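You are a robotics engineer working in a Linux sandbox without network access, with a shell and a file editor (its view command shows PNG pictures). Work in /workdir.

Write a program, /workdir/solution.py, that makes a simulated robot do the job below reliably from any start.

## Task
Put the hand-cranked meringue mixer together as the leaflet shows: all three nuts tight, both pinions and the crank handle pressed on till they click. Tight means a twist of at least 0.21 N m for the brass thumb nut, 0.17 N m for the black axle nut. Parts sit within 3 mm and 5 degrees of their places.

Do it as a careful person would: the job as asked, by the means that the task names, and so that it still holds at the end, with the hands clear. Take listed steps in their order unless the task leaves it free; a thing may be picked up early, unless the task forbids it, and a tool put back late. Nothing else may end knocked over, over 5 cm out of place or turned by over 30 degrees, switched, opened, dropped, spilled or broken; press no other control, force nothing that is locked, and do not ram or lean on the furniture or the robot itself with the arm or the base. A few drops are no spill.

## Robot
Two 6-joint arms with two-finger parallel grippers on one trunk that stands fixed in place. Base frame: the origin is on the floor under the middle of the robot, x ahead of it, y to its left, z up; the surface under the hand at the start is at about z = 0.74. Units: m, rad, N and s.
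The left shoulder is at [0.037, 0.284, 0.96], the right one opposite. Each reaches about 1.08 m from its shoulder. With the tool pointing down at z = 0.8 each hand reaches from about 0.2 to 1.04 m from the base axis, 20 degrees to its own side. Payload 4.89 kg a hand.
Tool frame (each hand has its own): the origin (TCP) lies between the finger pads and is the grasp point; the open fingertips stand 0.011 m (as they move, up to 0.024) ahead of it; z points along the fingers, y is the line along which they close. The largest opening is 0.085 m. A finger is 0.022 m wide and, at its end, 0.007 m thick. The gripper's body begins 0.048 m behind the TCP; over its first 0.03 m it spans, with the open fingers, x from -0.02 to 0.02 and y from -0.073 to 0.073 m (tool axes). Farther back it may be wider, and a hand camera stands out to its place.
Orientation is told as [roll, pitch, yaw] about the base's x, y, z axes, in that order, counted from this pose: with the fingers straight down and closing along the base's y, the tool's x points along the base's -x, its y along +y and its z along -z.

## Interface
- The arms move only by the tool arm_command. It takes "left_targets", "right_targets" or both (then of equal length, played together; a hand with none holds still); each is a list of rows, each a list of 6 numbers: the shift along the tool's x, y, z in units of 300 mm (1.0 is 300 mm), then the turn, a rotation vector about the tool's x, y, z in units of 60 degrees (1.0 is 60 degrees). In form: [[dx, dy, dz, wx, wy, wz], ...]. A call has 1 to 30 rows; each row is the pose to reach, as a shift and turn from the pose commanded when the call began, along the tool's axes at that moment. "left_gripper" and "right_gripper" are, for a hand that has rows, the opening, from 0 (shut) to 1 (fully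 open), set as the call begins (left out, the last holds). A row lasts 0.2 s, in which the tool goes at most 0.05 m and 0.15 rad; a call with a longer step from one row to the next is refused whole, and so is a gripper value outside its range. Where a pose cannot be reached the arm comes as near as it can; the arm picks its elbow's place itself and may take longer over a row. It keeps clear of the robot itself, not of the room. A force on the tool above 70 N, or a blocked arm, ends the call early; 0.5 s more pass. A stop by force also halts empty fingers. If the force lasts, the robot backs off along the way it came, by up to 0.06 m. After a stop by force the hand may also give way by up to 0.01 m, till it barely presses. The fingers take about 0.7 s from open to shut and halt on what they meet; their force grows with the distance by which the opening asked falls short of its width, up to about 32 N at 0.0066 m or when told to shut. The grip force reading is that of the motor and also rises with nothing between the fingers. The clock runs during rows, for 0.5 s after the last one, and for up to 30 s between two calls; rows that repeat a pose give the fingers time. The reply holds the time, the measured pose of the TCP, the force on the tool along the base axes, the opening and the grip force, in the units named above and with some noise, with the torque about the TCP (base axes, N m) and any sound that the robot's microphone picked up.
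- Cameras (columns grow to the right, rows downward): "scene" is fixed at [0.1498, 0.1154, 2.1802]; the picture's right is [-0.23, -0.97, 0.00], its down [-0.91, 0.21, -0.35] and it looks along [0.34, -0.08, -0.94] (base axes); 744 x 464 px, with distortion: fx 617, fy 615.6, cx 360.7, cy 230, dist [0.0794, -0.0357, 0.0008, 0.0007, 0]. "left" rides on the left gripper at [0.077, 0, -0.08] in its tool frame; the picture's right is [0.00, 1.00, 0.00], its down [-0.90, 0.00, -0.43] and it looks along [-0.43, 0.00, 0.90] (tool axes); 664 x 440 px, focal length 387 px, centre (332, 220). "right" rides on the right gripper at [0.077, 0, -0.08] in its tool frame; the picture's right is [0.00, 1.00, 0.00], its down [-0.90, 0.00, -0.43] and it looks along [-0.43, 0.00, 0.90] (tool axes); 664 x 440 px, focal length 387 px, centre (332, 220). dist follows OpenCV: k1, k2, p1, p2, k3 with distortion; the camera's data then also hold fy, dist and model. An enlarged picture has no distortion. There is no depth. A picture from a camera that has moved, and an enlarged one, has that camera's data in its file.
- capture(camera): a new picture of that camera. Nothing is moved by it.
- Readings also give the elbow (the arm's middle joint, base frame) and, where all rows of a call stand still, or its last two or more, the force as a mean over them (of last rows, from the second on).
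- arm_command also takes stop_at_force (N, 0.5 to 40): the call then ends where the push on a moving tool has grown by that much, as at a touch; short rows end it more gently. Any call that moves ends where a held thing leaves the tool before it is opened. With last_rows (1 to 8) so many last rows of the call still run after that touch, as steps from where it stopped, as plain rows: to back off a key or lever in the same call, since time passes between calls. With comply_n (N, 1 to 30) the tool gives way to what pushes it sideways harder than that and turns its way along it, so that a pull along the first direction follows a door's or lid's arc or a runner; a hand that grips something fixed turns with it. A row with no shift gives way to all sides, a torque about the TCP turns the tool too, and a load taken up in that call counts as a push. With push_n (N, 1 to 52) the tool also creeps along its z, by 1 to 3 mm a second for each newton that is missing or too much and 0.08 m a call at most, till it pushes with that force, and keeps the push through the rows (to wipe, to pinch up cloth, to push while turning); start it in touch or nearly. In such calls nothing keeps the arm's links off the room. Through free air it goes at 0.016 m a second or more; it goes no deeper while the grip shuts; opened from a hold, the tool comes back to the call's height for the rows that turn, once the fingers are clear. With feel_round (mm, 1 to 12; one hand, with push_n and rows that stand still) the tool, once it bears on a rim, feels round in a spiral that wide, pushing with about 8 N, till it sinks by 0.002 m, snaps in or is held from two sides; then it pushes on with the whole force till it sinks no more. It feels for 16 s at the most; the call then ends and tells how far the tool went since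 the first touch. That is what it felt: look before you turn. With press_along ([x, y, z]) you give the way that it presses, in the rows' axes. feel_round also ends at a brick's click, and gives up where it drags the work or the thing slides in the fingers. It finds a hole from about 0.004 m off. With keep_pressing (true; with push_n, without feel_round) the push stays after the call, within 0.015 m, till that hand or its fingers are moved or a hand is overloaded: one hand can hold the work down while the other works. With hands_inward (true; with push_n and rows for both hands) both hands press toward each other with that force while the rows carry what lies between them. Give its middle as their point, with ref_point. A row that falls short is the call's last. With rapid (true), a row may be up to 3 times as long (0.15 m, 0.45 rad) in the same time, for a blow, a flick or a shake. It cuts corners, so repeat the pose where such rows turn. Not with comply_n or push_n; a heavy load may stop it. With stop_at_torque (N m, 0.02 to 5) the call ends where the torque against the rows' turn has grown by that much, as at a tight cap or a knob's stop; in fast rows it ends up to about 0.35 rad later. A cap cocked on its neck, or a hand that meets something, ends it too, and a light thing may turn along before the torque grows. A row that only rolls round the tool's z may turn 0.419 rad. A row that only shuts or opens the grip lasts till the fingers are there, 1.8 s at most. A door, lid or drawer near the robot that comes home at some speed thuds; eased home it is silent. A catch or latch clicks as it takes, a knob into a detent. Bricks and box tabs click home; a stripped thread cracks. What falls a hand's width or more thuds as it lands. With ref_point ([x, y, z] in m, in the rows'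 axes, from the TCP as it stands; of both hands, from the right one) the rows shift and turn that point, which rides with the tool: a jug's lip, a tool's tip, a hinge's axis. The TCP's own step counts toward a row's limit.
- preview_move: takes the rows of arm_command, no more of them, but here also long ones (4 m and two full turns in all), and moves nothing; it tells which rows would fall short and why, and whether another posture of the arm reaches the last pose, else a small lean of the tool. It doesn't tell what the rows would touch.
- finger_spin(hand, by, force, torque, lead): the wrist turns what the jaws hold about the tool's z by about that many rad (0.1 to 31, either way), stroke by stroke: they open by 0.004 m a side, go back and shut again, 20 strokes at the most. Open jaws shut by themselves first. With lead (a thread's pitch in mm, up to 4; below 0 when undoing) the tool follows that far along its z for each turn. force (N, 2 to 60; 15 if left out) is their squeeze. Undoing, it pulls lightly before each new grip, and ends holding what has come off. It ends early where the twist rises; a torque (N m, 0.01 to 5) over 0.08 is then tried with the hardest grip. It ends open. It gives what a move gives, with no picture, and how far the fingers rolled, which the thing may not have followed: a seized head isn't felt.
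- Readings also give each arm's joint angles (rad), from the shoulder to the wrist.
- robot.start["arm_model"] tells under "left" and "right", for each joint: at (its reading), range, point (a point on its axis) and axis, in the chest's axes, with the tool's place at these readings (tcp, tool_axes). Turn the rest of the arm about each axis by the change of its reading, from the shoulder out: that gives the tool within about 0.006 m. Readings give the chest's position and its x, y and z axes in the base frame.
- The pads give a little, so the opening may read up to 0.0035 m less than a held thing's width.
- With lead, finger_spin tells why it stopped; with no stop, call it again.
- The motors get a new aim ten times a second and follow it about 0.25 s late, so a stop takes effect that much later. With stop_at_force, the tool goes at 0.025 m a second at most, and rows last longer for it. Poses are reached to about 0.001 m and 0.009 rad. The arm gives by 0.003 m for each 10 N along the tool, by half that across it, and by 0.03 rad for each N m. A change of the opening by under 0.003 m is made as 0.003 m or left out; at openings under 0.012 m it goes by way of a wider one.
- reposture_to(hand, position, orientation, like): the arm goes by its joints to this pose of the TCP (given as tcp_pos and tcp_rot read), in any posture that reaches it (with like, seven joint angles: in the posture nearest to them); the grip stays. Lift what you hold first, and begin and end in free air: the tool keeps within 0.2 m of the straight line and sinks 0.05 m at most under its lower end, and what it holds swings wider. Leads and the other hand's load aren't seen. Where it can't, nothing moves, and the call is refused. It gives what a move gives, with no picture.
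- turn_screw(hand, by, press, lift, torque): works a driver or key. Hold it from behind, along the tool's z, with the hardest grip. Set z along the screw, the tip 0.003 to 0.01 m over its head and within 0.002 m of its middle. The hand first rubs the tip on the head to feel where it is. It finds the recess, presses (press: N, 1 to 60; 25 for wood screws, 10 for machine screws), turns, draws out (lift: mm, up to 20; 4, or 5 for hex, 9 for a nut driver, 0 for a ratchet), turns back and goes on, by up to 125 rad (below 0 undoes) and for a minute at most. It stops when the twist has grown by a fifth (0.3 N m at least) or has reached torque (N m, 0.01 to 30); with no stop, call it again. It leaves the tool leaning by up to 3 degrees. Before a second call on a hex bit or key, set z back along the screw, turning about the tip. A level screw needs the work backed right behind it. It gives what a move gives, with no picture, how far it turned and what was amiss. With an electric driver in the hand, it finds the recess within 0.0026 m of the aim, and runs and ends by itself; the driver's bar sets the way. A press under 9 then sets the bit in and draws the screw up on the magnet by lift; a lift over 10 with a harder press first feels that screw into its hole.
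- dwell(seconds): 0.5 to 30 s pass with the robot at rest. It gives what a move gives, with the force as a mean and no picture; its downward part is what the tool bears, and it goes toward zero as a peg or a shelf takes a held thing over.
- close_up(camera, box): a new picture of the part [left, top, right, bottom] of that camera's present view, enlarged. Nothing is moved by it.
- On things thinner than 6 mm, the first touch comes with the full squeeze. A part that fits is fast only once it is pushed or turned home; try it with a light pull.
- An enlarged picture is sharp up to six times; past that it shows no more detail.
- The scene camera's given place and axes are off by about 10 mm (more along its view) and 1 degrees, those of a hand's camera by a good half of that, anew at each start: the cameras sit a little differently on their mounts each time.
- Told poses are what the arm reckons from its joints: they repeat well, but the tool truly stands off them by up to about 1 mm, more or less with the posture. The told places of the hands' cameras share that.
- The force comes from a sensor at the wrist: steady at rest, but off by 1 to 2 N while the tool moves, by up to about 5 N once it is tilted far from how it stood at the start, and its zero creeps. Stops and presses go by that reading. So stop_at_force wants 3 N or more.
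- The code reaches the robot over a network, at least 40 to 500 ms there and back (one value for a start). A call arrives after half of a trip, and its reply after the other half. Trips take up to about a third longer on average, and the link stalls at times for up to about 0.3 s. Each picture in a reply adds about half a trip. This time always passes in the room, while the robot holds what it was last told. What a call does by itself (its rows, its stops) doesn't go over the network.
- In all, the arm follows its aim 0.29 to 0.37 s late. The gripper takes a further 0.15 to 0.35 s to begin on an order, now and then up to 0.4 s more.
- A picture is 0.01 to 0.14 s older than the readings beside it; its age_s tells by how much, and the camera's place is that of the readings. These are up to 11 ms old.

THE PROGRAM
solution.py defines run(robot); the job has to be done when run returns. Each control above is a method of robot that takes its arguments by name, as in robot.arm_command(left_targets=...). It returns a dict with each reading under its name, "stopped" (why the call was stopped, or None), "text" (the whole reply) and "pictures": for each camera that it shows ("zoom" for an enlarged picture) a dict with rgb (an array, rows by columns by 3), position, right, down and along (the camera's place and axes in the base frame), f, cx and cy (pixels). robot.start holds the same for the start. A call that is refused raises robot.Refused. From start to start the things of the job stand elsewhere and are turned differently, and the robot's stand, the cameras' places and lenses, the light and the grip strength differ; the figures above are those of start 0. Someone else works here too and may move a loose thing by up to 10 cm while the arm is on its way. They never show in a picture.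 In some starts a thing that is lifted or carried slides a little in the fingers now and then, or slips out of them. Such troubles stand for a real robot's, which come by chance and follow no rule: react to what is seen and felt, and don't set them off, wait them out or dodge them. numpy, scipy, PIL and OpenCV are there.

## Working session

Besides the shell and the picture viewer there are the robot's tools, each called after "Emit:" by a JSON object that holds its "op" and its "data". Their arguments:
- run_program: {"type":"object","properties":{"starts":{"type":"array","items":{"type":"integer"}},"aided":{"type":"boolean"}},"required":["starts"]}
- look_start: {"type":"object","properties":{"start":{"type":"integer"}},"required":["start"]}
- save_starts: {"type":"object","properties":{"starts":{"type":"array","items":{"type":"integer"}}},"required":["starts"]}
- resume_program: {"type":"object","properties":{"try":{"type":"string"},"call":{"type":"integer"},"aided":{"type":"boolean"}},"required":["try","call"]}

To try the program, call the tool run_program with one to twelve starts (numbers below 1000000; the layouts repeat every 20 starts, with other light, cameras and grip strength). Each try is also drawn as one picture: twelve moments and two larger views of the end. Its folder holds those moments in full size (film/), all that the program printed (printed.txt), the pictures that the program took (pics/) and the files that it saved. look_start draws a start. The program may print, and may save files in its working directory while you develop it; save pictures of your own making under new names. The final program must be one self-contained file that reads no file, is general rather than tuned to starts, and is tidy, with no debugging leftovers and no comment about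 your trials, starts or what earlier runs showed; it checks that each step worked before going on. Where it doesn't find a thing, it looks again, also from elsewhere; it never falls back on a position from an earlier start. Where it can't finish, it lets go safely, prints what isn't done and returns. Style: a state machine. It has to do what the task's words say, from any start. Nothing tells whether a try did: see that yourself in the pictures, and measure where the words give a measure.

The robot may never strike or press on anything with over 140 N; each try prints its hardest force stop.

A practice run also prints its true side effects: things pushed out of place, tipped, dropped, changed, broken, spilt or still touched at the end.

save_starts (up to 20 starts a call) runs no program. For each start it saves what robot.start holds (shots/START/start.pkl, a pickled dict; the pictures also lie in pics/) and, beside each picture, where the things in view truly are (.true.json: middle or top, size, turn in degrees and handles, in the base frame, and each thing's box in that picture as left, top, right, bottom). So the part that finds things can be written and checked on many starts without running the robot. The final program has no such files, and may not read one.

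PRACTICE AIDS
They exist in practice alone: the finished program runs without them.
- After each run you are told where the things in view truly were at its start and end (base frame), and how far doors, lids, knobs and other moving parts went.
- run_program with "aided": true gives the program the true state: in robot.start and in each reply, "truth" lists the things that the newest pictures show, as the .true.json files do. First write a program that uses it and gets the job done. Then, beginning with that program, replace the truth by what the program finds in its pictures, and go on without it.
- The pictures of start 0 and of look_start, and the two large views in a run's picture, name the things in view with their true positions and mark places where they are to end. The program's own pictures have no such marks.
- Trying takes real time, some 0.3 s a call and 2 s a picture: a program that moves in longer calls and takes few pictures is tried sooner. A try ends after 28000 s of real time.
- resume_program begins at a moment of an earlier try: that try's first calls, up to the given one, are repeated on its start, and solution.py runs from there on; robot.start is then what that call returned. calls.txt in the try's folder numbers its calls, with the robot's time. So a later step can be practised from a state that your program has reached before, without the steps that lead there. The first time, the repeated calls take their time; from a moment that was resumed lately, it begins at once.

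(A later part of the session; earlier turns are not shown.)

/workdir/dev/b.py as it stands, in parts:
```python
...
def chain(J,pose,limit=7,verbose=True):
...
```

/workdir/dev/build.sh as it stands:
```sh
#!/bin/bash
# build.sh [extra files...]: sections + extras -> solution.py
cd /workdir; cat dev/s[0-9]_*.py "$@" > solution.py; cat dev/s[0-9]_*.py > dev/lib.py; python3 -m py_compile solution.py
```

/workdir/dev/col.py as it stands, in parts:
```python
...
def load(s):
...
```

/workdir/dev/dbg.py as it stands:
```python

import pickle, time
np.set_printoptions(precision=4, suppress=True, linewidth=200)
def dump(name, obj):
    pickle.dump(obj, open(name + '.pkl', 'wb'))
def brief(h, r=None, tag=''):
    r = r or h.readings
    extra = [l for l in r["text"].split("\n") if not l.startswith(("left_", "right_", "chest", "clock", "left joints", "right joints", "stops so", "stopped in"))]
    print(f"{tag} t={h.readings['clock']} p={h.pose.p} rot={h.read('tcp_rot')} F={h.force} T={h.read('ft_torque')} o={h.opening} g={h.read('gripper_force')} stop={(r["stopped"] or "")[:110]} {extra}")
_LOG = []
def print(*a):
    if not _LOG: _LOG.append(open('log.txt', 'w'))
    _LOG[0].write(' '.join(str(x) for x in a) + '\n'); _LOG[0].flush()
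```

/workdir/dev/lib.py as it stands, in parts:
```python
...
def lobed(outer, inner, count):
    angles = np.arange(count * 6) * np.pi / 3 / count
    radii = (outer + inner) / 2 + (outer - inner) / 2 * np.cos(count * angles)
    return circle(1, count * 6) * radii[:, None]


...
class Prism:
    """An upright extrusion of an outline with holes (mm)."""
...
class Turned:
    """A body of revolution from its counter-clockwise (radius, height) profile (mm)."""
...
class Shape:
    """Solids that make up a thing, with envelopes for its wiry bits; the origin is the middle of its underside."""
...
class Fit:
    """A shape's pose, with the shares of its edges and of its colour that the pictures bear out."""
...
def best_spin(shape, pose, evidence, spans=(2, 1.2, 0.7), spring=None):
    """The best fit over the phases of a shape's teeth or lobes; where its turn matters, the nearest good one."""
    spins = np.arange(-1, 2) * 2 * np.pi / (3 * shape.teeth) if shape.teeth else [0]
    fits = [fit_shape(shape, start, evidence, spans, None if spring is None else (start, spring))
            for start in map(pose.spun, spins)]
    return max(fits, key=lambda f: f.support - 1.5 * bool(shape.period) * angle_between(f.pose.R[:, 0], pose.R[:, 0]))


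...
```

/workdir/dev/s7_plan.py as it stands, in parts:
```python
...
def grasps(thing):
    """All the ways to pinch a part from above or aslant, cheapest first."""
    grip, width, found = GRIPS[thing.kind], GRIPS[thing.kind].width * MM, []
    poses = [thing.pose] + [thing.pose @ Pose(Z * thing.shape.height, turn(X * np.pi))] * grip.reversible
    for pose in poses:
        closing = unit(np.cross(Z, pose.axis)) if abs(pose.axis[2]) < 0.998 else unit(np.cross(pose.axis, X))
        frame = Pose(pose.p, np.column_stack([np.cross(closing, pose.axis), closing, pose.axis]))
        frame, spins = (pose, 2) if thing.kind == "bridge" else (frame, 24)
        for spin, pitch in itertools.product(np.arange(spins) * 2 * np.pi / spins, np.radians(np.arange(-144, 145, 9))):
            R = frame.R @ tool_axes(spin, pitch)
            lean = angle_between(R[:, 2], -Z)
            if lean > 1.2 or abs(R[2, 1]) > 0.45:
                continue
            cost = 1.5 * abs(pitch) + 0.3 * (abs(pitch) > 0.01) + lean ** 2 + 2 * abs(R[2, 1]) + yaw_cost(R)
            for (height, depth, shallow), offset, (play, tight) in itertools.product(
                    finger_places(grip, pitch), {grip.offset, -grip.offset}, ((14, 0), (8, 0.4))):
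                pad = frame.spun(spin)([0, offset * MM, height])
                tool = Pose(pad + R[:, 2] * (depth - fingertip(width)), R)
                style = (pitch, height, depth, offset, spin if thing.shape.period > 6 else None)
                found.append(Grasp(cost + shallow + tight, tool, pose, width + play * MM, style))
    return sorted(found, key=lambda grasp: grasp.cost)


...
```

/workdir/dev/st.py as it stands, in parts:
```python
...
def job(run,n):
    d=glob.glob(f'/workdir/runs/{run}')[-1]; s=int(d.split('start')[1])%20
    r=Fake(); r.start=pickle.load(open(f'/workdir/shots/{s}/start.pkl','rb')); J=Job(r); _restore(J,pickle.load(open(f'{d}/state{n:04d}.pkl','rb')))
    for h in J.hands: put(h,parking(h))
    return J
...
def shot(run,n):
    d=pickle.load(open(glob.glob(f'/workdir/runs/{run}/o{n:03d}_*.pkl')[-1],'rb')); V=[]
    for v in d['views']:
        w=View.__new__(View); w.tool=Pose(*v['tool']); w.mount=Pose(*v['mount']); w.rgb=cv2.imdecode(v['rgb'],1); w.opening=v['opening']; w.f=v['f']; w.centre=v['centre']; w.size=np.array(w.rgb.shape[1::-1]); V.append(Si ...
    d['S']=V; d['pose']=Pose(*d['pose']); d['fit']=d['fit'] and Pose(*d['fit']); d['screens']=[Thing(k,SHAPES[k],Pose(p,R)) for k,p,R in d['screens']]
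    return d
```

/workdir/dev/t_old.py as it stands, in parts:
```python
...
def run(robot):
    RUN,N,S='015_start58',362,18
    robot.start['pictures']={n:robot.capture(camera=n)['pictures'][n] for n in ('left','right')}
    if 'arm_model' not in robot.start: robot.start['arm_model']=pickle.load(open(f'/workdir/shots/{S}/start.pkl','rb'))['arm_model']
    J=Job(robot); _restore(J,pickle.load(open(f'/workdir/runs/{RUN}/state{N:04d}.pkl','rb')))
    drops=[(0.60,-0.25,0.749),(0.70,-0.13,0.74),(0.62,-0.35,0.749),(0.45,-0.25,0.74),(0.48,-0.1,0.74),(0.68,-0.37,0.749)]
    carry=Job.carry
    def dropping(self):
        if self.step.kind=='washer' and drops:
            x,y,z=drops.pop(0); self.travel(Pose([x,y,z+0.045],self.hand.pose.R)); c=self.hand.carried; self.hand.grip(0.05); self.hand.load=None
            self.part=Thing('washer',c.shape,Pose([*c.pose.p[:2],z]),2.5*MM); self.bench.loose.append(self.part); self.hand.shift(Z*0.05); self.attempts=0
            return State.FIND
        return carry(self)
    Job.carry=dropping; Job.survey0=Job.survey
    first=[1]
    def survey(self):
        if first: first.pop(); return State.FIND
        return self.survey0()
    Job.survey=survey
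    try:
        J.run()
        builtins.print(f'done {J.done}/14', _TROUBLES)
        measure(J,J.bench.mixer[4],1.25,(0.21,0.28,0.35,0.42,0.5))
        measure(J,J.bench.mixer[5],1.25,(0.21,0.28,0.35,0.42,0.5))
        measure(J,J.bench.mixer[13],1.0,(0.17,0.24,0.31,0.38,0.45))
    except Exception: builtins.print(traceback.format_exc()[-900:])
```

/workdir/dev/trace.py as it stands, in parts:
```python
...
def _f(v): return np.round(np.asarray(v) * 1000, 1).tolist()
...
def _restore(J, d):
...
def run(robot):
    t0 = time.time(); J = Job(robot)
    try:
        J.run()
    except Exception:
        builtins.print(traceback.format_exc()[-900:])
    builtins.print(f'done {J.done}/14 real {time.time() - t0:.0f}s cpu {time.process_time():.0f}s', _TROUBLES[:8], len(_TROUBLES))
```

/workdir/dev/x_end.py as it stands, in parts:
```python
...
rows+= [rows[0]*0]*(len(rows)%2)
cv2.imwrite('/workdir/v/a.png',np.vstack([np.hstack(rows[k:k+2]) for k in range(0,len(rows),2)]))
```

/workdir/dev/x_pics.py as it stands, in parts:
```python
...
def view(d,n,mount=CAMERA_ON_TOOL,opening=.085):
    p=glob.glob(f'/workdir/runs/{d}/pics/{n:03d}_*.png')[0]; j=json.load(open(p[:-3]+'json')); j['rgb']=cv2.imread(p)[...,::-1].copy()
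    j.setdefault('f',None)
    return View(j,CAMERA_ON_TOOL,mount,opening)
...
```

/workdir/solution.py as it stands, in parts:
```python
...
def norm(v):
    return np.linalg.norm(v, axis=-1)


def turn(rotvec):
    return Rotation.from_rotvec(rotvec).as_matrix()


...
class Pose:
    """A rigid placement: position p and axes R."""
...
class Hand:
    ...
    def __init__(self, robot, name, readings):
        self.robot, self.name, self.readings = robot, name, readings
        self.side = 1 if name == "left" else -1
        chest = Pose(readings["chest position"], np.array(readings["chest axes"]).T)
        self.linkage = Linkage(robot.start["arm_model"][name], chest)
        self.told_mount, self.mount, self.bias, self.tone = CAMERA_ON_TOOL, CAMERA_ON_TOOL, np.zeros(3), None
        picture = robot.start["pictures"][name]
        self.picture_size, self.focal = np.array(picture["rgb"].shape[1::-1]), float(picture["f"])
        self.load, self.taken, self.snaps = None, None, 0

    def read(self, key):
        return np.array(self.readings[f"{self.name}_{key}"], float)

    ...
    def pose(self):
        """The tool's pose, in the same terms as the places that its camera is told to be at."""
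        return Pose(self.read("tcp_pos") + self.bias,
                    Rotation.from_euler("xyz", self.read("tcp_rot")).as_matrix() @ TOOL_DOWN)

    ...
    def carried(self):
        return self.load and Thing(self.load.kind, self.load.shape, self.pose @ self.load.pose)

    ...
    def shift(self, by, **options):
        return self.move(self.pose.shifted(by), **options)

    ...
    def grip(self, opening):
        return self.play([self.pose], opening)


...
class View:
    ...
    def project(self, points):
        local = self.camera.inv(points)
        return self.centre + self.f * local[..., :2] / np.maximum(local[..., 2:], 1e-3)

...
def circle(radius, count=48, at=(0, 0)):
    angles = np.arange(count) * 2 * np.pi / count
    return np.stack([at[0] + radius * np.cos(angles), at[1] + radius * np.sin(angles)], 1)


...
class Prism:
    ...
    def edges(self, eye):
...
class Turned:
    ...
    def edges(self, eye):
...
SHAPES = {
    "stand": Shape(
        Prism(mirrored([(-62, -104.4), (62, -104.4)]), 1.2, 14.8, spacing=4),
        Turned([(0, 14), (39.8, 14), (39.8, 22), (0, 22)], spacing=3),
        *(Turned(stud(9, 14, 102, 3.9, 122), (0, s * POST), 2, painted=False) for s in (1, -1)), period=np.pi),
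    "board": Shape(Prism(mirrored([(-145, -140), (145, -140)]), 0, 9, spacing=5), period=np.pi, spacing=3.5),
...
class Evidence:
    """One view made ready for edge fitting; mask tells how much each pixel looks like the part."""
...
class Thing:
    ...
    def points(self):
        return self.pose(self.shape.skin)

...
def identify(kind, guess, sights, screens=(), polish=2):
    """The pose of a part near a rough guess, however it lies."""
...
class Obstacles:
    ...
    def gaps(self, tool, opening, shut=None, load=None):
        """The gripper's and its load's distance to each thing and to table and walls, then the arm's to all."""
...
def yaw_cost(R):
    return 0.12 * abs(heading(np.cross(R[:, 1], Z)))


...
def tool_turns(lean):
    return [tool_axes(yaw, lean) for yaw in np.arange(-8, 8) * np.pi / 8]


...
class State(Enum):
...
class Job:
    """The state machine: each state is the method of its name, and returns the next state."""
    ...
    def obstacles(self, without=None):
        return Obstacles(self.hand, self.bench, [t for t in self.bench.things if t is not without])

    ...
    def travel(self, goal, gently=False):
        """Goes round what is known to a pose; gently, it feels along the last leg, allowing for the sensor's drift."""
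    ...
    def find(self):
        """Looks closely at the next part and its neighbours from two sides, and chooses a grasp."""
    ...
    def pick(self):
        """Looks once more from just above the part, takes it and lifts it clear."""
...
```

```bash
cut -c1-170 /tmp/tilt.txt | tail -50; tail -1 /tmp/tilt.txt; echo; grep -c "^ok" /tmp/chain.txt; grep -v "^ok" /tmp/chain.txt | cut -c1-260; awk -F"c=" '/^ok/{print NF-1}' /tmp/chain.txt | sort | uniq -c
```

```text
023_start67 122 handle tilt 0.0 s=0.86 ['ok', 'miss(0.42,21)', 'ok']
023_start67 76 pinion tilt 0.0 s=0.93 ['ok', 'miss(0.45,170)', 'ok']
024_start71 45 beater tilt 0.0 s=0.81 ['ok', 'miss(0.45,23)', 'ok']
024_start74 76 pinion tilt 180.0 s=0.95 ['ok', 'miss(0.53,126)', 'ok']
024_start72 58 pinion tilt 0.0 s=0.96 ['ok', 'miss(0.45,51)', 'ok']
024_start77 48 beater tilt 0.0 s=0.80 ['ok', 'WRONG(0.61,179)', 'ok']
023_start67 51 beater tilt 0.0 s=0.82 ['ok', 'miss(0.46,25)', 'ok']
023_start66 68 pinion tilt 0.0 s=0.97 ['ok', 'miss(0.45,167)', 'ok']
023_start64 61 pinion tilt 180.0 s=0.95 ['ok', 'miss(0.53,67)', 'ok']
023_start38 57 pinion tilt 180.0 s=0.95 ['ok', 'miss(0.42,127)', 'ok']
023_start64 63 pinion tilt 0.0 s=0.94 ['ok', 'miss(0.48,47)', 'ok']
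023_start38 50 beater tilt 1.0 s=0.82 ['ok', 'WRONG(0.61,179)', 'ok']
023_start65 93 cap nut tilt 33.0 s=0.57 ['WRONG(0.83,55)', 'ok', 'ok']
023_start64 72 pinion tilt 180.0 s=0.94 ['ok', 'miss(0.44,45)', 'ok']
023_start68 63 beater tilt 0.0 s=0.83 ['ok', 'WRONG(0.63,179)', 'ok']
023_start64 52 washer tilt 0.0 s=0.88 ['ok', 'WRONG(0.77,140)', 'ok']
023_start66 59 pinion tilt 0.0 s=0.96 ['ok', 'miss(0.39,58)', 'ok']
024_start74 46 beater tilt 1.0 s=0.69 ['ok', 'miss(0.45,155)', 'ok']
023_start68 134 handle tilt 0.0 s=0.92 ['ok', 'WRONG(0.57,162)', 'ok']
023_start61 94 pinion tilt 0.0 s=0.93 ['ok', 'miss(0.50,51)', 'ok']
023_start67 67 pinion tilt 0.0 s=0.83 ['ok', 'miss(0.39,102)', 'miss(0.40,4)']
023_start65 72 pinion tilt 180.0 s=0.90 ['ok', 'miss(0.46,17)', 'ok']
023_start65 49 beater tilt 0.0 s=0.85 ['ok', 'WRONG(0.64,180)', 'ok']
024_start73 54 beater tilt 0.0 s=0.84 ['ok', 'miss(0.44,25)', 'ok']
023_start66 45 beater tilt 0.0 s=0.82 ['ok', 'miss(0.44,28)', 'ok']
023_start65 126 handle tilt 0.0 s=0.93 ['ok', 'miss(0.43,20)', 'ok']
023_start66 52 beater tilt 0.0 s=0.83 ['ok', 'miss(0.43,27)', 'ok']
023_start68 101 cap nut tilt 0.0 s=0.72 ['ok', 'WRONG(0.68,1)', 'ok']
024_start74 43 beater tilt 0.0 s=0.78 ['ok', 'miss(0.46,27)', 'ok']
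024_start75 77 pinion tilt 180.0 s=0.92 ['ok', 'miss(0.51,27)', 'ok']
[(('new_bad', 'miss'), 1), (('new_bad', 'ok'), 187), (('new_rec', 'WRONG'), 1), (('new_rec', 'ok'), 187), (('old_bad', 'WRONG'), 7), (('old_bad', 'miss'), 22), (('old_bad
[(('new_bad', 'miss'), 1), (('new_bad', 'ok'), 187), (('new_rec', 'WRONG'), 1), (('new_rec', 'ok'), 187), (('old_bad', 'WRONG'), 7), (('old_bad', 'miss'), 22), (('old_bad', 'ok'), 159)]

33
BAD 024_start77 123 thumb nut 180 142 ['RAKE'] 11
BAD 023_start65 210 thumb nut 180 48 ['RAKE'] 33
     24 1
      9 2
```

```bash
cd /workdir/dev && grep -n -A12 "o093_find" ../runs/023_start65/log.txt | cut -c1-190; cat > a.py <<'EOF'
from st import *
d=shot('023_start65',93); f=identify('cap nut',d['pose'],d['S'],d['screens']); sh=SHAPES['cap nut']
print(f.support,f.pose(sh.middle),f.pose.axis,d['fit'].axis)
ims=[]
for p in (d['fit'],f.pose):
  for s in d['S']:
    im=np.clip(s.view.rgb*1.6,0,255).astype(np.uint8).copy()
    for q in s.view.project(p(Evidence(s.view).edges(sh,p)[0])): cv2.circle(im,(int(q[0]),int(q[1])),2,(0,255,0),-1)
    ims.append(cv2.resize(im[::-1,::-1,::-1],(400,265)))
cv2.imwrite('/workdir/v/a.png',np.hstack(ims))
EOF
python3 a.py
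sed -i 's/np.radians(np.arange(-144, 145, 9))/np.radians(np.arange(-153, 154, 9))/' s7_plan.py && ./build.sh && cp ../final/solution_027.py ../solution.py && cat > c.py <<'EOF'
from b import *
for run,n in (('024_start77',123),('023_start65',210)):
  for x,y in ((.45,-.2),(.45,.02),(.55,-.5),(.76,-.05)):
    J=job(run,n); sh=SHAPES['thumb nut']; B=J.bench; part=[t for t in B.loose if t.kind=='thumb nut'][0]
    others=np.concatenate([t.points[::5,:2] for t in B.things if t is not part and t.kind!='board'])
    p=min((p for p in B.bare if norm(others-p[:2]).min()>.035),key=lambda p:norm(p[:2]-(x,y)))
    t=time.time(); print(run,chain(J,Pose(p+Z*.014,turn(Y*np.pi)),6),round(time.time()-t),flush=True)
EOF
OMP_NUM_THREADS=1 timeout 540 python3 c.py
```

```text
241:    o093_find_capnut s=0.57 c=0.75 n=279 at=[597.4, -446.1, 754.2] tilt=33 d=[-1.6, 1.0, 2.0]
242-    o095_find_gear s=0.87 c=0.87 n=1029 at=[525.8, -438.2, 762.5] tilt=13 d=[0.0, -0.1, 0.3]
243-    grasp right pitch=0 lean=13 yaw=45 h=[16.0, 6.0] o=0.038 cpu=4
244-[1285s #417] PICK gear (10) right
245-    #419 arm_command {'stop_at_force': np.float64(8.562614109094486)} p=[515.2, -448.7, 826.3] F=[-2.5, 0.7, 0.1] o=0.0384  
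246-    o097_ref_gear s=0.86 c=0.85 n=464 d=[-0.5, -0.7, 0.2] r=[0.1, 0.1, 0.0]
247-    #422 arm_command {'stop_at_force': 5} p=[522.2, -442.3, 781.6] F=[-1.6, 1.1, -0.1] o=0.0384  
248-    o098_hand_gear s=0.94 c=0.80 n=287 d=[-0.5, 0.0, -0.1] r=[-0.6, -0.0, 0.5] heart=[-0.8, 0.0, 27.9] pitch=0.1 o=0.024
249-[1305s #425] CARRY gear (10) right
250-    #428 arm_command {'stop_at_force': np.float64(7.05262035961296)} p=[678.3, -11.0, 944.7] F=[-1.1, 0.8, -2.0] o=0.024   load=[0.5, -0.3, 48.1]
251-    o099_hand_gear s=0.90 c=0.82 n=287 d=[-0.4, 0.0, -0.1] r=[-0.7, 0.1, 0.4] heart=[-0.7, 0.1, 27.9] pitch=0.0 o=0.024
252-    o100_ref_bridge s=0.95 c=0.87 n=70 d=[-0.7, -0.0, 0.0] r=[0.0, 0.0, -0.1]
253-[1318s #430] SEAT gear (10) right
0.825217045456629 [ 0.599  -0.4477  0.7532] [-0.0013 -0.5016  0.8651] [-0.4548  0.3042  0.837 ]
024_start77 ['(0.40,-0.20) c=16.3 p=153', '(0.38,-0.20) c=4.3 p=-27', 'SEAT'] 84
024_start77 ['(0.44,0.02) c=16.3 p=153', '(0.36,0.06) c=10.0 p=-72', '(0.36,0.06) c=7.9 p=63', '(0.36,0.06) c=1.0 p=0', 'SEAT'] 186
024_start77 ['(0.54,-0.50) c=16.9 p=153', '(0.58,-0.46) c=7.5 p=63', '(0.60,-0.52) c=1.3 p=0', 'SEAT'] 68
024_start77 ['(0.74,0.04) c=16.4 p=153', '(0.64,0.33) c=7.8 p=63', '(0.64,0.33) c=1.1 p=0', 'SEAT'] 133
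023_start65 ['(0.44,-0.20) c=16.4 p=153', '(0.44,-0.26) c=4.1 p=-27', 'SEAT'] 64
```

View /workdir/v/a.png

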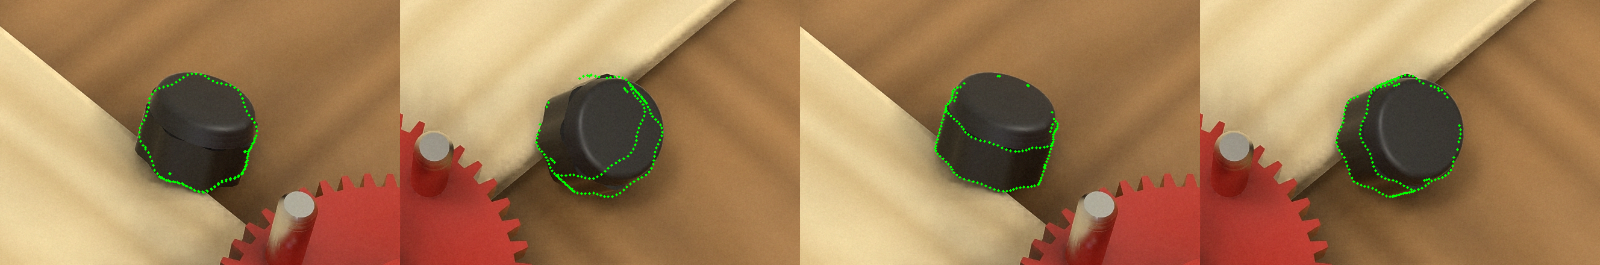

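```bash
cd /workdir; grep -n "FIND thumb\|!!" runs/024_start77/log.txt | head; cat > dev/t_x.py <<'EOF'

def run(robot):
    global grasps
    RUN,N,S='024_start77',123,17
    robot.start['pictures']={n:robot.capture(camera=n)['pictures'][n] for n in ('left','right')}
    if 'arm_model' not in robot.start: robot.start['arm_model']=pickle.load(open(f'/workdir/shots/{S}/start.pkl','rb'))['arm_model']
    J=Job(robot); _restore(J,pickle.load(open(f'/workdir/runs/{RUN}/state{N:04d}.pkl','rb'))); J.lost=False
    all_grasps=grasps
    try:
        grasps=lambda thing:[g for g in all_grasps(thing) if 1.0<g.style[0]<1.3]
        for k,xy in enumerate(((.42,-.33),(.44,-.17))):
            try:
                J.part=None; assert J.find() is State.PICK; J.pick(); h=J.hand
                ob=J.obstacles(); found=[]
                for R in tool_turns(-1.0):
                    for z in np.arange(.03,.09,.005):
                        t=Pose([*xy,J.bench.table+z],R)
                        if ob.gaps(t,.045,None,h.load).min()>.004: found.append((z+.01*yaw_cost(R),t)); break
                for _,t in sorted(found,key=lambda f:f[0]):
                    try: J.travel(t); break
                    except Trouble as e: print(e)
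                print('release',_f(h.pose.p),h.carried.pose.axis)
                h.grip(.05); h.load=None; h.shift(Z*.05)
            except Exception: print(traceback.format_exc()[-500:])
        grasps=all_grasps; J.attempts=0
        advance=Job.advance
        Job.advance=lambda self: advance(self) if self.done<4 else State.PARK
        J.run()
        builtins.print(f'done {J.done}', _TROUBLES, [h.load for h in J.hands])
    except Exception: builtins.print(traceback.format_exc()[-900:])
EOF
dev/build.sh dev/dbg.py dev/trace.py dev/t_x.py; python3 -c "import ast;ast.parse(open('solution.py').read())" && echo ok
```

```text
59:[285s #123] FIND thumb nut (3) left
87:[524s #162] FIND thumb nut (4) right
ok
```

Emit:
{"op": "resume_program", "data": {"try": "024_start77", "call": 123}}

```text
start 77: the program ran to its end; ended at 978 s after 152 calls; force stops 0; side effects: none; picture: runs/029_start77/film.png
truly, at the start (base frame, m): beater stand middle [0.558, 0.094, 0.801], turned -89.0 degrees; bowl ring middle [0.492, 0.294, 0.757], turned 120.0 degrees; copper bowl middle [0.476, 0.479, 0.787], turned 143.0 degrees; bridge middle [0.698, 0.19, 0.774], turned 88.0 degrees; balloon beater middle [0.57, -0.127, 0.798], turned 162.0 degrees; balloon beater middle [0.691, -0.014, 0.789], turned -91.0 degrees; spacer middle [0.518, -0.209, 0.755], turned 152.0 degrees; big gear middle [0.554, -0.353, 0.762], turned 70.0 degrees; washer middle [0.634, -0.179, 0.759], turned 85.0 degrees; brass thumb nut middle [0.628, -0.129, 0.756], turned -161.0 degrees; pinion middle [0.524, -0.048, 0.751], turned -6.0 degrees; brass thumb nut middle [0.473, -0.176, 0.756], turned -121.0 degrees; pinion middle [0.494, -0.111, 0.755], turned 68.0 degrees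; black axle nut middle [0.596, -0.261, 0.757], turned -141.0 degrees; crank handle middle [0.647, -0.256, 0.759], turned -38.0 degrees; drying board middle [0.613, 0.367, 0.749], turned -88.0 degrees
truly, at the end (base frame, m): beater stand middle [0.558, 0.094, 0.801], turned -89.0 degrees; bowl ring middle [0.558, 0.094, 0.764], turned 73.0 degrees; copper bowl middle [0.558, 0.094, 0.8], turned 122.0 degrees; bridge middle [0.574, 0.094, 0.87], turned -89.0 degrees; balloon beater middle [0.57, -0.127, 0.798], turned 162.0 degrees; balloon beater middle [0.691, -0.014, 0.789], turned -91.0 degrees; spacer middle [0.518, -0.209, 0.755], turned 152.0 degrees; big gear middle [0.554, -0.353, 0.762], turned 70.0 degrees; washer middle [0.634, -0.179, 0.759], turned 85.0 degrees; brass thumb nut middle [0.556, 0.18, 0.857], turned -150.0 degrees; pinion middle [0.524, -0.048, 0.751], turned -6.0 degrees; brass thumb nut middle [0.559, 0.008, 0.857], turned -173.0 degrees; pinion middle [0.494, -0.111, 0.755], turned 68.0 degrees; black axle nut middle [0.596, -0.261, 0.757], turned -141.0 degrees; crank handle middle [0.647, -0.256, 0.759], turned -38.0 degrees; drying board middle [0.613, 0.367, 0.749], turned -88.0 degrees
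done 4 [] [None, None]
```

```bash
cd /workdir && cp final/solution_027.py solution.py; cut -c1-190 runs/029_start77/log.txt | grep -v "stop_at_force': np"
```

```text
[285s #0] FIND thumb nut (3) left
    o001_find_spacer s=0.89 c=0.66 n=345 at=[519.3, -209.3, 755.4] tilt=0 d=[0.2, 0.3, -0.6]
    o003_find_thumbnut s=0.84 c=0.85 n=403 at=[474.1, -176.1, 755.6] tilt=1 d=[0.6, 0.6, -1.0]
    grasp right pitch=63 lean=62 yaw=-45 h=[15.0, 6.0] o=0.043000000000000003 cpu=11
[303s #9] PICK thumb nut (3) right
    o005_ref_thumbnut s=0.94 c=0.89 n=191 d=[0.7, -0.4, 1.8] r=[0.3, 0.7, 0.1]
    #15 arm_command {'stop_at_force': 5} p=[485.7, -188.3, 772.3] F=[-1.1, 2.2, 1.5] o=0.0433  
    o006_hand_thumbnut s=0.87 c=0.71 n=150 d=[2.6, 0.2, 0.8] r=[6.2, 1.2, -3.9] heart=[-5.1, 0.2, 22.9] pitch=61.8 o=0.0266
no clear way for the right hand to [ 0.42  -0.33   0.785]
release [420.1, -329.5, 784.6] [-0.3446  0.8034 -0.4856]
[363s #21] FIND thumb nut (3) right
    o007_find_washer s=0.70 c=0.74 n=284 at=[635.4, -179.4, 759.9] tilt=179 d=[0.5, -0.2, -1.1]
    o009_find_thumbnut s=0.76 c=0.92 n=408 at=[628.9, -129.7, 755.9] tilt=1 d=[1.4, -0.2, -0.3]
Traceback (most recent call last):
  File "solution.py", line 2350, in run
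    J.part=None; assert J.find() is State.PICK; J.pick(); h=J.hand
                        ^^^^^^^^^^^^^^^^^^^^^^
AssertionError

[374s #28] SURVEY thumb nut (3) right
    table 0.7397 [[0.2, -0.66], [0.99, 0.78]] [[-0.4, -0.2, -0.0], [-0.4, -0.1, 0.0]] stand [559.2, 93.9, 739.7] 0.8 [('gear', [554.6, -351.5]), ('beater', [692.1, -15.2]), ('beater', [570.4
[458s #69] FIND thumb nut (3) left
    o011_find_thumbnut s=0.81 c=0.77 n=407 at=[420.5, -336.5, 742.8] tilt=1 d=[0.0, 0.1, -0.6]
    grasp right pitch=0 lean=1 yaw=-0 h=[10.7, 6.0] o=0.043000000000000003 cpu=7
[497s #75] PICK thumb nut (3) right
    o013_ref_thumbnut s=0.88 c=0.72 n=191 d=[-0.6, 0.2, 1.0] r=[0.1, 0.4, 0.0]
    #80 arm_command {'stop_at_force': 5} p=[419.8, -336.4, 764.1] F=[0.9, -0.2, 0.2] o=0.0433  
    o014_hand_thumbnut s=0.86 c=0.59 n=123 d=[0.3, 0.1, -0.6] r=[0.0, 0.9, -4.1] heart=[0.7, 0.1, 21.1] pitch=-0.9 o=0.0266
[521s #83] CARRY thumb nut (3) right
    o015_hand_thumbnut s=0.87 c=0.74 n=123 d=[0.4, 0.1, -0.6] r=[0.0, 0.9, -4.2] heart=[0.8, 0.1, 21.0] pitch=-1.0 o=0.0266
    o016_ref_stand s=0.75 c=0.79 n=90 d=[0.2, -0.1, 0.0] r=[0.0, -0.0, -0.1]
[531s #88] SEAT thumb nut (3) right
    #91 arm_command {'stop_at_force': 4} p=[560.1, 7.6, 881.9] F=[0.0, -0.2, 0.4] o=0.0266 stopped in row 6 (right hand): the force on the tool changed by as muc  load=[-0.9, -0.1, -3.6]
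[540s #93] CHECK thumb nut (3) right
    o017_ref_thumbnut s=0.89 c=0.80 n=178 d=[-1.0, -0.1, -3.4] r=[-0.1, -0.4, -0.3]
[540s #94] TIGHTEN thumb nut (3) right
    #98 arm_command {'stop_at_force': 5} p=[560.3, 8.0, 885.9] F=[-0.3, -0.1, 0.3] o=0.04  
    #99 finger_spin {} p=[560.6, 7.6, 881.2] F=[0.4, -0.5, 0.1] o=0.0407  ['fingers rolled: 17.802', 'strokes: 7']
    #100 arm_command {'stop_at_force': 5} p=[560.7, 7.7, 882.4] F=[0.3, -0.5, -0.2] o=0.0407  
    #101 finger_spin {} p=[560.1, 7.9, 879.8] F=[0.2, -0.3, -0.1] o=0.0407  ['fingers rolled: 15.708', 'strokes: 6']
    #102 arm_command {'stop_at_force': 5} p=[560.0, 7.7, 878.7] F=[0.2, 0.0, 0.0] o=0.0407  
    #103 finger_spin {} p=[559.9, 7.5, 878.4] F=[-0.1, 0.4, -0.3] o=0.0411 the twist at the wrist rose to the torque asked for ['fingers rolled: 4.59', 'strokes: 4']
    o018_ref_stand s=0.66 c=0.77 n=96 d=[-0.2, 0.1, 0.0] r=[-0.0, 0.0, -0.1]
    o019_ref_thumbnut s=0.89 c=0.77 n=176 d=[-0.2, -0.0, -3.3] r=[0.0, -0.3, -14.9]
[724s #106] ADVANCE thumb nut (3) right
[724s #106] FIND thumb nut (4) right
    o020_find_washer s=0.86 c=0.74 n=284 at=[635.4, -179.6, 759.3] tilt=179 d=[0.2, 0.1, -1.0]
    o022_find_thumbnut s=0.81 c=0.91 n=408 at=[628.9, -129.7, 755.4] tilt=1 d=[0.5, 0.9, -0.8]
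    grasp right pitch=0 lean=1 yaw=-30 h=[10.7, 6.0] o=0.043000000000000003 cpu=8
[733s #113] PICK thumb nut (4) right
    o024_ref_thumbnut s=0.92 c=0.89 n=151 d=[-0.5, 0.5, 1.3] r=[0.2, 0.3, -0.1]
    #119 arm_command {'stop_at_force': 5} p=[628.1, -128.8, 776.5] F=[0.6, 0.2, 0.2] o=0.0437  
    o025_hand_thumbnut s=0.81 c=0.83 n=141 d=[0.4, 0.1, -1.1] r=[0.1, 0.5, -0.0] heart=[0.3, 0.1, 20.4] pitch=-0.6 o=0.0289
[758s #122] CARRY thumb nut (4) right
    o026_hand_thumbnut s=0.90 c=0.76 n=141 d=[0.6, 0.1, -1.3] r=[-0.1, 0.7, 0.0] heart=[0.5, 0.1, 20.2] pitch=-0.8 o=0.0289
    o027_ref_stand s=0.74 c=0.79 n=91 d=[0.6, 0.2, 0.0] r=[0.0, 0.0, 0.0]
[766s #126] SEAT thumb nut (4) right
    #129 arm_command {'stop_at_force': 4} p=[559.6, 180.0, 889.2] F=[0.1, 0.3, 1.0] o=0.0289 stopped in row 4 (right hand): the force on the tool changed by as muc  load=[0.3, -0.1, 4.5]
    #130 arm_command {'stop_at_force': 7} p=[559.6, 180.0, 889.2] F=[0.7, 0.4, 1.4] o=0.0289 stopped in row 3 (right hand): the force on the tool changed by as muc  load=[0.3, -0.0, 4.5]
    o028_hand_thumbnut s=0.91 c=0.77 n=141 d=[0.7, 0.1, -1.3] r=[-0.2, 1.0, -0.0] heart=[0.5, 0.1, 20.1] pitch=-1.1 o=0.0289
    #132 arm_command {'push_n': 9, 'feel_round': 3} p=[556.8, 180.0, 884.8] F=[-0.1, 0.2, 1.2] o=0.0289 stopped in row 2 (right hand): it sank and bears again, or is held fro  load=[-2.6, -0
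       ['the right tool went since the first touch: [-0.0025, 0.0001, -0.0047]', 'stopped in row 2 (right hand): it sank and bears again, or is held from two sides; the commanded pose is now
    #133 arm_command {'stop_at_force': 6} p=[556.8, 180.0, 884.8] F=[0.4, 0.4, 1.1] o=0.0289 stopped in row 4 (right hand): the force on the tool changed by as muc  load=[-2.6, -0.4, 0.1]
[787s #135] CHECK thumb nut (4) right
    o029_ref_thumbnut s=0.87 c=0.86 n=185 d=[-1.7, -0.3, -0.2] r=[0.3, -0.6, 1.3]
[787s #136] TIGHTEN thumb nut (4) right
    #140 arm_command {'stop_at_force': 5} p=[558.6, 180.1, 885.3] F=[0.6, 0.4, 0.4] o=0.0396  
    #141 finger_spin {} p=[557.3, 179.2, 882.6] F=[0.3, 0.3, 0.7] o=0.0429  ['fingers rolled: 17.628', 'strokes: 7']
    #142 arm_command {'stop_at_force': 5} p=[558.8, 180.4, 881.3] F=[-0.1, 0.0, -0.3] o=0.0429  
    #143 finger_spin {} p=[557.6, 180.1, 879.2] F=[0.2, 0.0, 0.3] o=0.0433  ['fingers rolled: 15.708', 'strokes: 6']
    #144 arm_command {'stop_at_force': 5} p=[558.8, 179.9, 878.2] F=[0.1, 0.3, 0.2] o=0.0433  
    #145 finger_spin {} p=[557.7, 179.9, 878.0] F=[0.0, -0.1, -0.2] o=0.0433 the twist at the wrist rose to the torque asked for ['fingers rolled: 5.044', 'strokes: 4']
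    o030_ref_stand s=0.77 c=0.83 n=71 d=[0.0, 0.3, 0.0] r=[-0.0, -0.0, 0.1]
    o031_ref_thumbnut s=0.58 c=0.87 n=178 d=[-0.5, -0.1, -1.4] r=[0.1, -1.5, 9.3]
[970s #148] PARK thumb nut (4) right
```

```bash
cd /workdir/dev; cat > a.py <<'EOF'
from st import *
ims=[]
for n in (11,13,14,17,19,22,24,25,29,31):
    d=shot('029_start77',n); s=d['S'][0]
    ims.append(cv2.resize(np.clip(s.view.rgb*1.3,0,255).astype(np.uint8)[::-1,::-1,::-1],(380,252)))
cv2.imwrite('/workdir/v/a.png',np.vstack([np.hstack(ims[:5]),np.hstack(ims[5:])]))
EOF
python3 a.py
```

```text
(no output)
```

View /workdir/v/a.png

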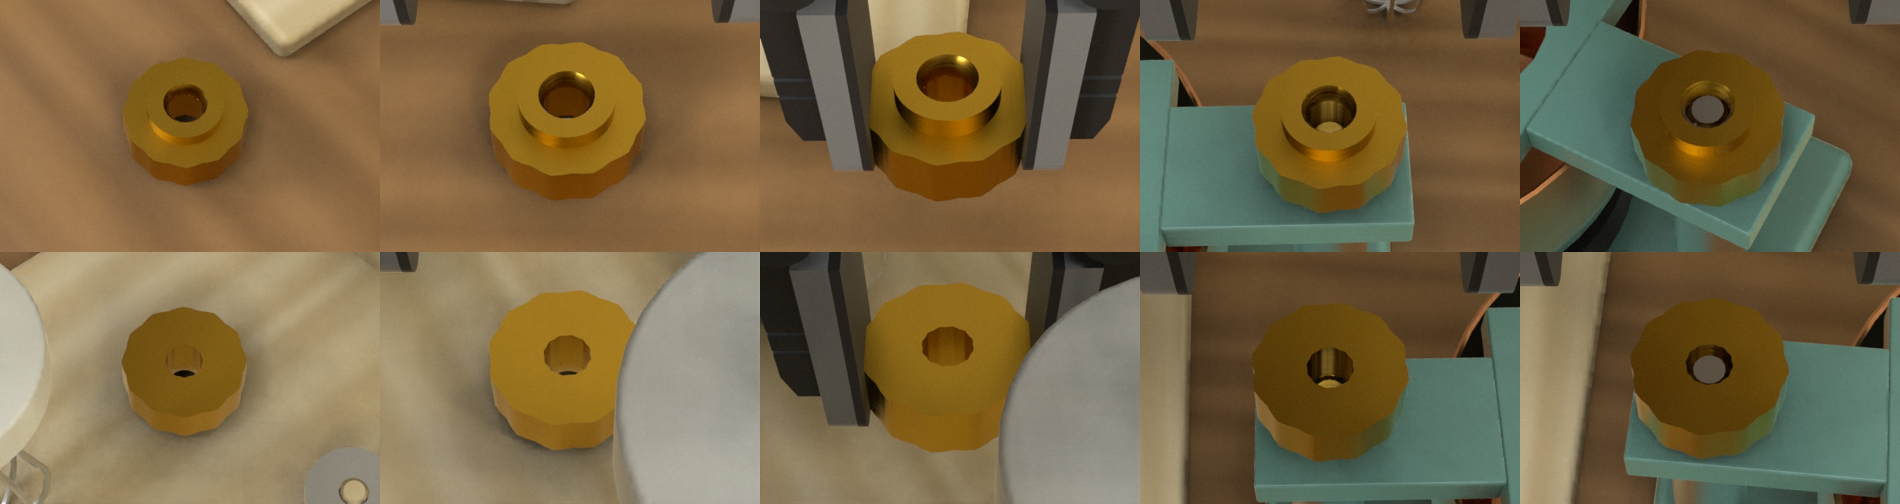

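```bash
cd /workdir/dev && cat > x_nuts.py <<'EOF'
import sys,glob,json,cv2,numpy as np
tiles=[]
for d in sorted(sum((glob.glob(f'/workdir/runs/{r}_start*') for r in sys.argv[1:]),[])):
    found=[]
    for p in sorted(glob.glob(d+'/pics/*_zoom.png'),key=lambda p:int(p.split('/')[-1].split('_')[0])):
        j=json.load(open(p[:-3]+'json'))
        if j['position'][2]<.97: continue
        im=cv2.imread(p); h=cv2.cvtColor(cv2.resize(im,(166,110)),cv2.COLOR_BGR2HSV).astype(int)
        brass=(h[...,0]>11)&(h[...,0]<34)&(h[...,1]>175); teal=(h[...,0]>55)&(h[...,0]<100)&(h[...,1]>35)
        if brass[30:80,55:111].mean()>.55 and teal.mean()>.05:
            a=np.array(j['along'])+np.array(j['right'])*(332-j['cx'])/j['f']+np.array(j['down'])*(220-j['cy'])/j['f']; c=np.array(j['position'])
            found.append(((c+a*(.86-c[2])/a[2])[1],im))
    ys=[y for y,_ in found]; mid=(min(ys)+max(ys))/2 if ys else 0; pair=[]
    for side in (1,-1):
        ims=[im for y,im in found if (y-mid)*side>.04]
        pair.append(cv2.resize(np.clip(ims[-1][::-1,::-1][50:390,162:502]*1.4,0,255).astype(np.uint8),(135,135),interpolation=cv2.INTER_AREA) if ims else np.zeros((135,135,3),np.uint8))
    t=np.hstack(pair); cv2.putText(t,d.split('/')[-1].replace('start',''),(2,13),0,.5,(255,255,255),2); tiles.append(t)
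tiles+=[tiles[0]*0]*(-len(tiles)%7)
cv2.imwrite('/workdir/v/a.png',np.vstack([np.hstack(tiles[k:k+7]) for k in range(0,len(tiles),7)]))
EOF
python3 x_nuts.py 023 024 027 028
```

```text
(no output)
```

View /workdir/v/a.png

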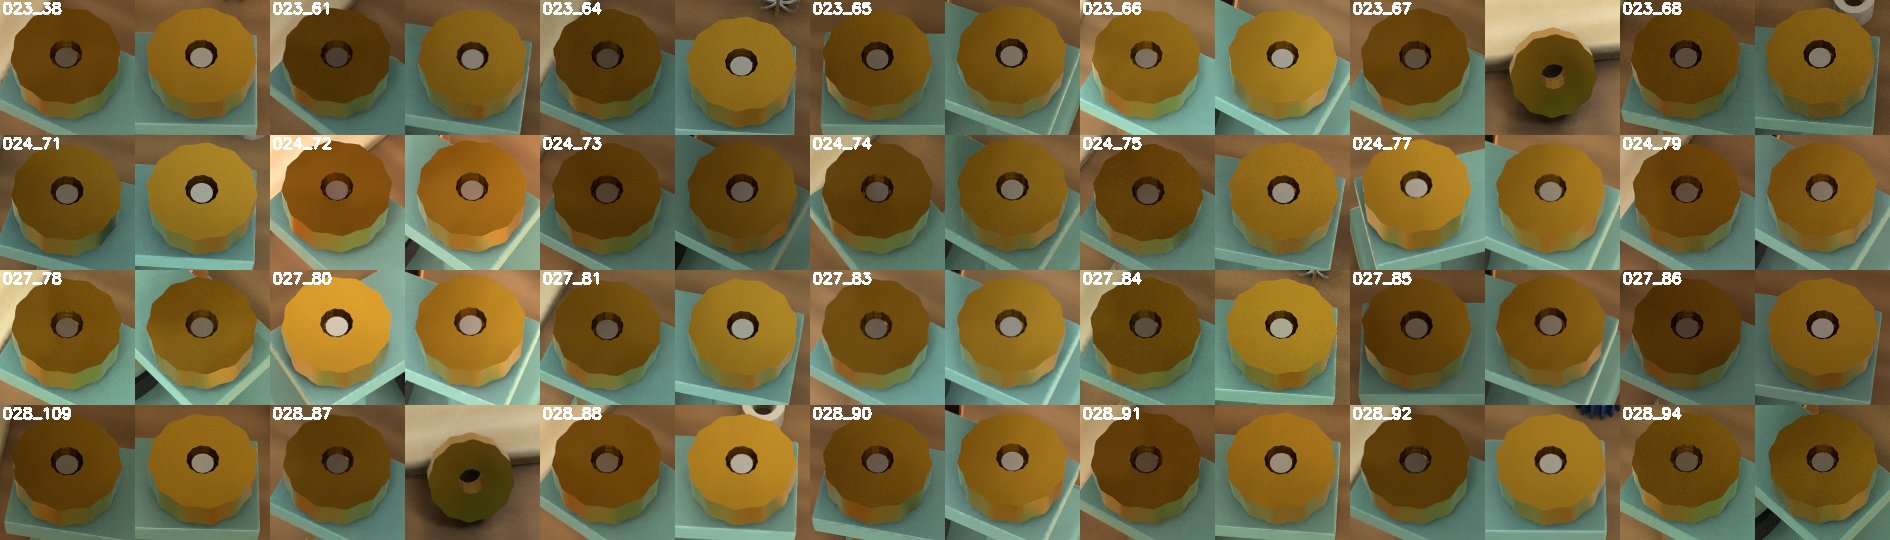

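```bash
cd /workdir/dev && cat > a.py <<'EOF'
from st import *
sh=SHAPES['thumb nut']; ims=[]
for n in (11,13,17):
    d=shot('029_start77',n); E=[Evidence(s.view) for s in d['S']]
    fl=d['fit']@Pose(Z*.018,turn(X*np.pi)); f=best_spin(sh,fl,E) if n==11 else Fit(fl,0,1)
    print(n,f.support,f.count,f.merit)
    for s in d['S']:
        im=cv2.resize(np.clip(s.view.rgb*1.3,0,255).astype(np.uint8),None,fx=2,fy=2)
        for q in s.view.project(f.pose(Evidence(s.view).edges(sh,f.pose)[0])): cv2.circle(im,(int(2*q[0]+.5),int(2*q[1]+.5)),2,(0,255,0),-1)
        c=(2*s.view.project(f.pose(sh.middle))).astype(int); r=300
        ims.append(cv2.resize(cv2.getRectSubPix(im,(2*r,2*r),tuple(map(float,c)))[::-1,::-1,::-1],(480,480)))
cv2.imwrite('/workdir/v/a.png',np.hstack(ims))
d=shot('029_start77',11); E=[Evidence(s.view) for s in d['S']]; fl=d['fit']@Pose(Z*.018,turn(X*np.pi))
up=best_spin(sh,d['fit'],E); print('upright',up.support,up.count,up.merit)
for r in (8,8.5,9,9.5,10):
  for b in (4.2,5,5.5):
    s2=Shape(Prism(lobed(14.7,14.1,12),4,14,[circle(4.2)]),Turned([(b,0),(r,0),(r,4),(4.2,4),(4.2,1.5)]),teeth=12)
    f=best_spin(s2,fl,E); print(r,b,round(f.support,3),f.count,round(f.merit,2))
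EOF
python3 a.py
```

```text
11 0.6895217534302791 563 4.496900343359954
13 0 1 -0.5
17 0 1 -0.5
upright 0.8074511874129808 407 6.202594351168897
8 4.2 0.683 540 4.25
8 5 0.715 558 5.07
8 5.5 0.646 616 3.63
8.5 4.2 0.69 546 4.45
8.5 5 0.714 564 5.08
8.5 5.5 0.654 621 3.84
9 4.2 0.758 552 6.07
9 5 0.785 570 6.8
9 5.5 0.708 628 5.22
9.5 4.2 0.678 558 4.21
9.5 5 0.704 581 4.91
9.5 5.5 0.645 632 3.65
10 4.2 0.69 563 4.5
10 5 0.708 582 5.01
10 5.5 0.655 640 3.91
```

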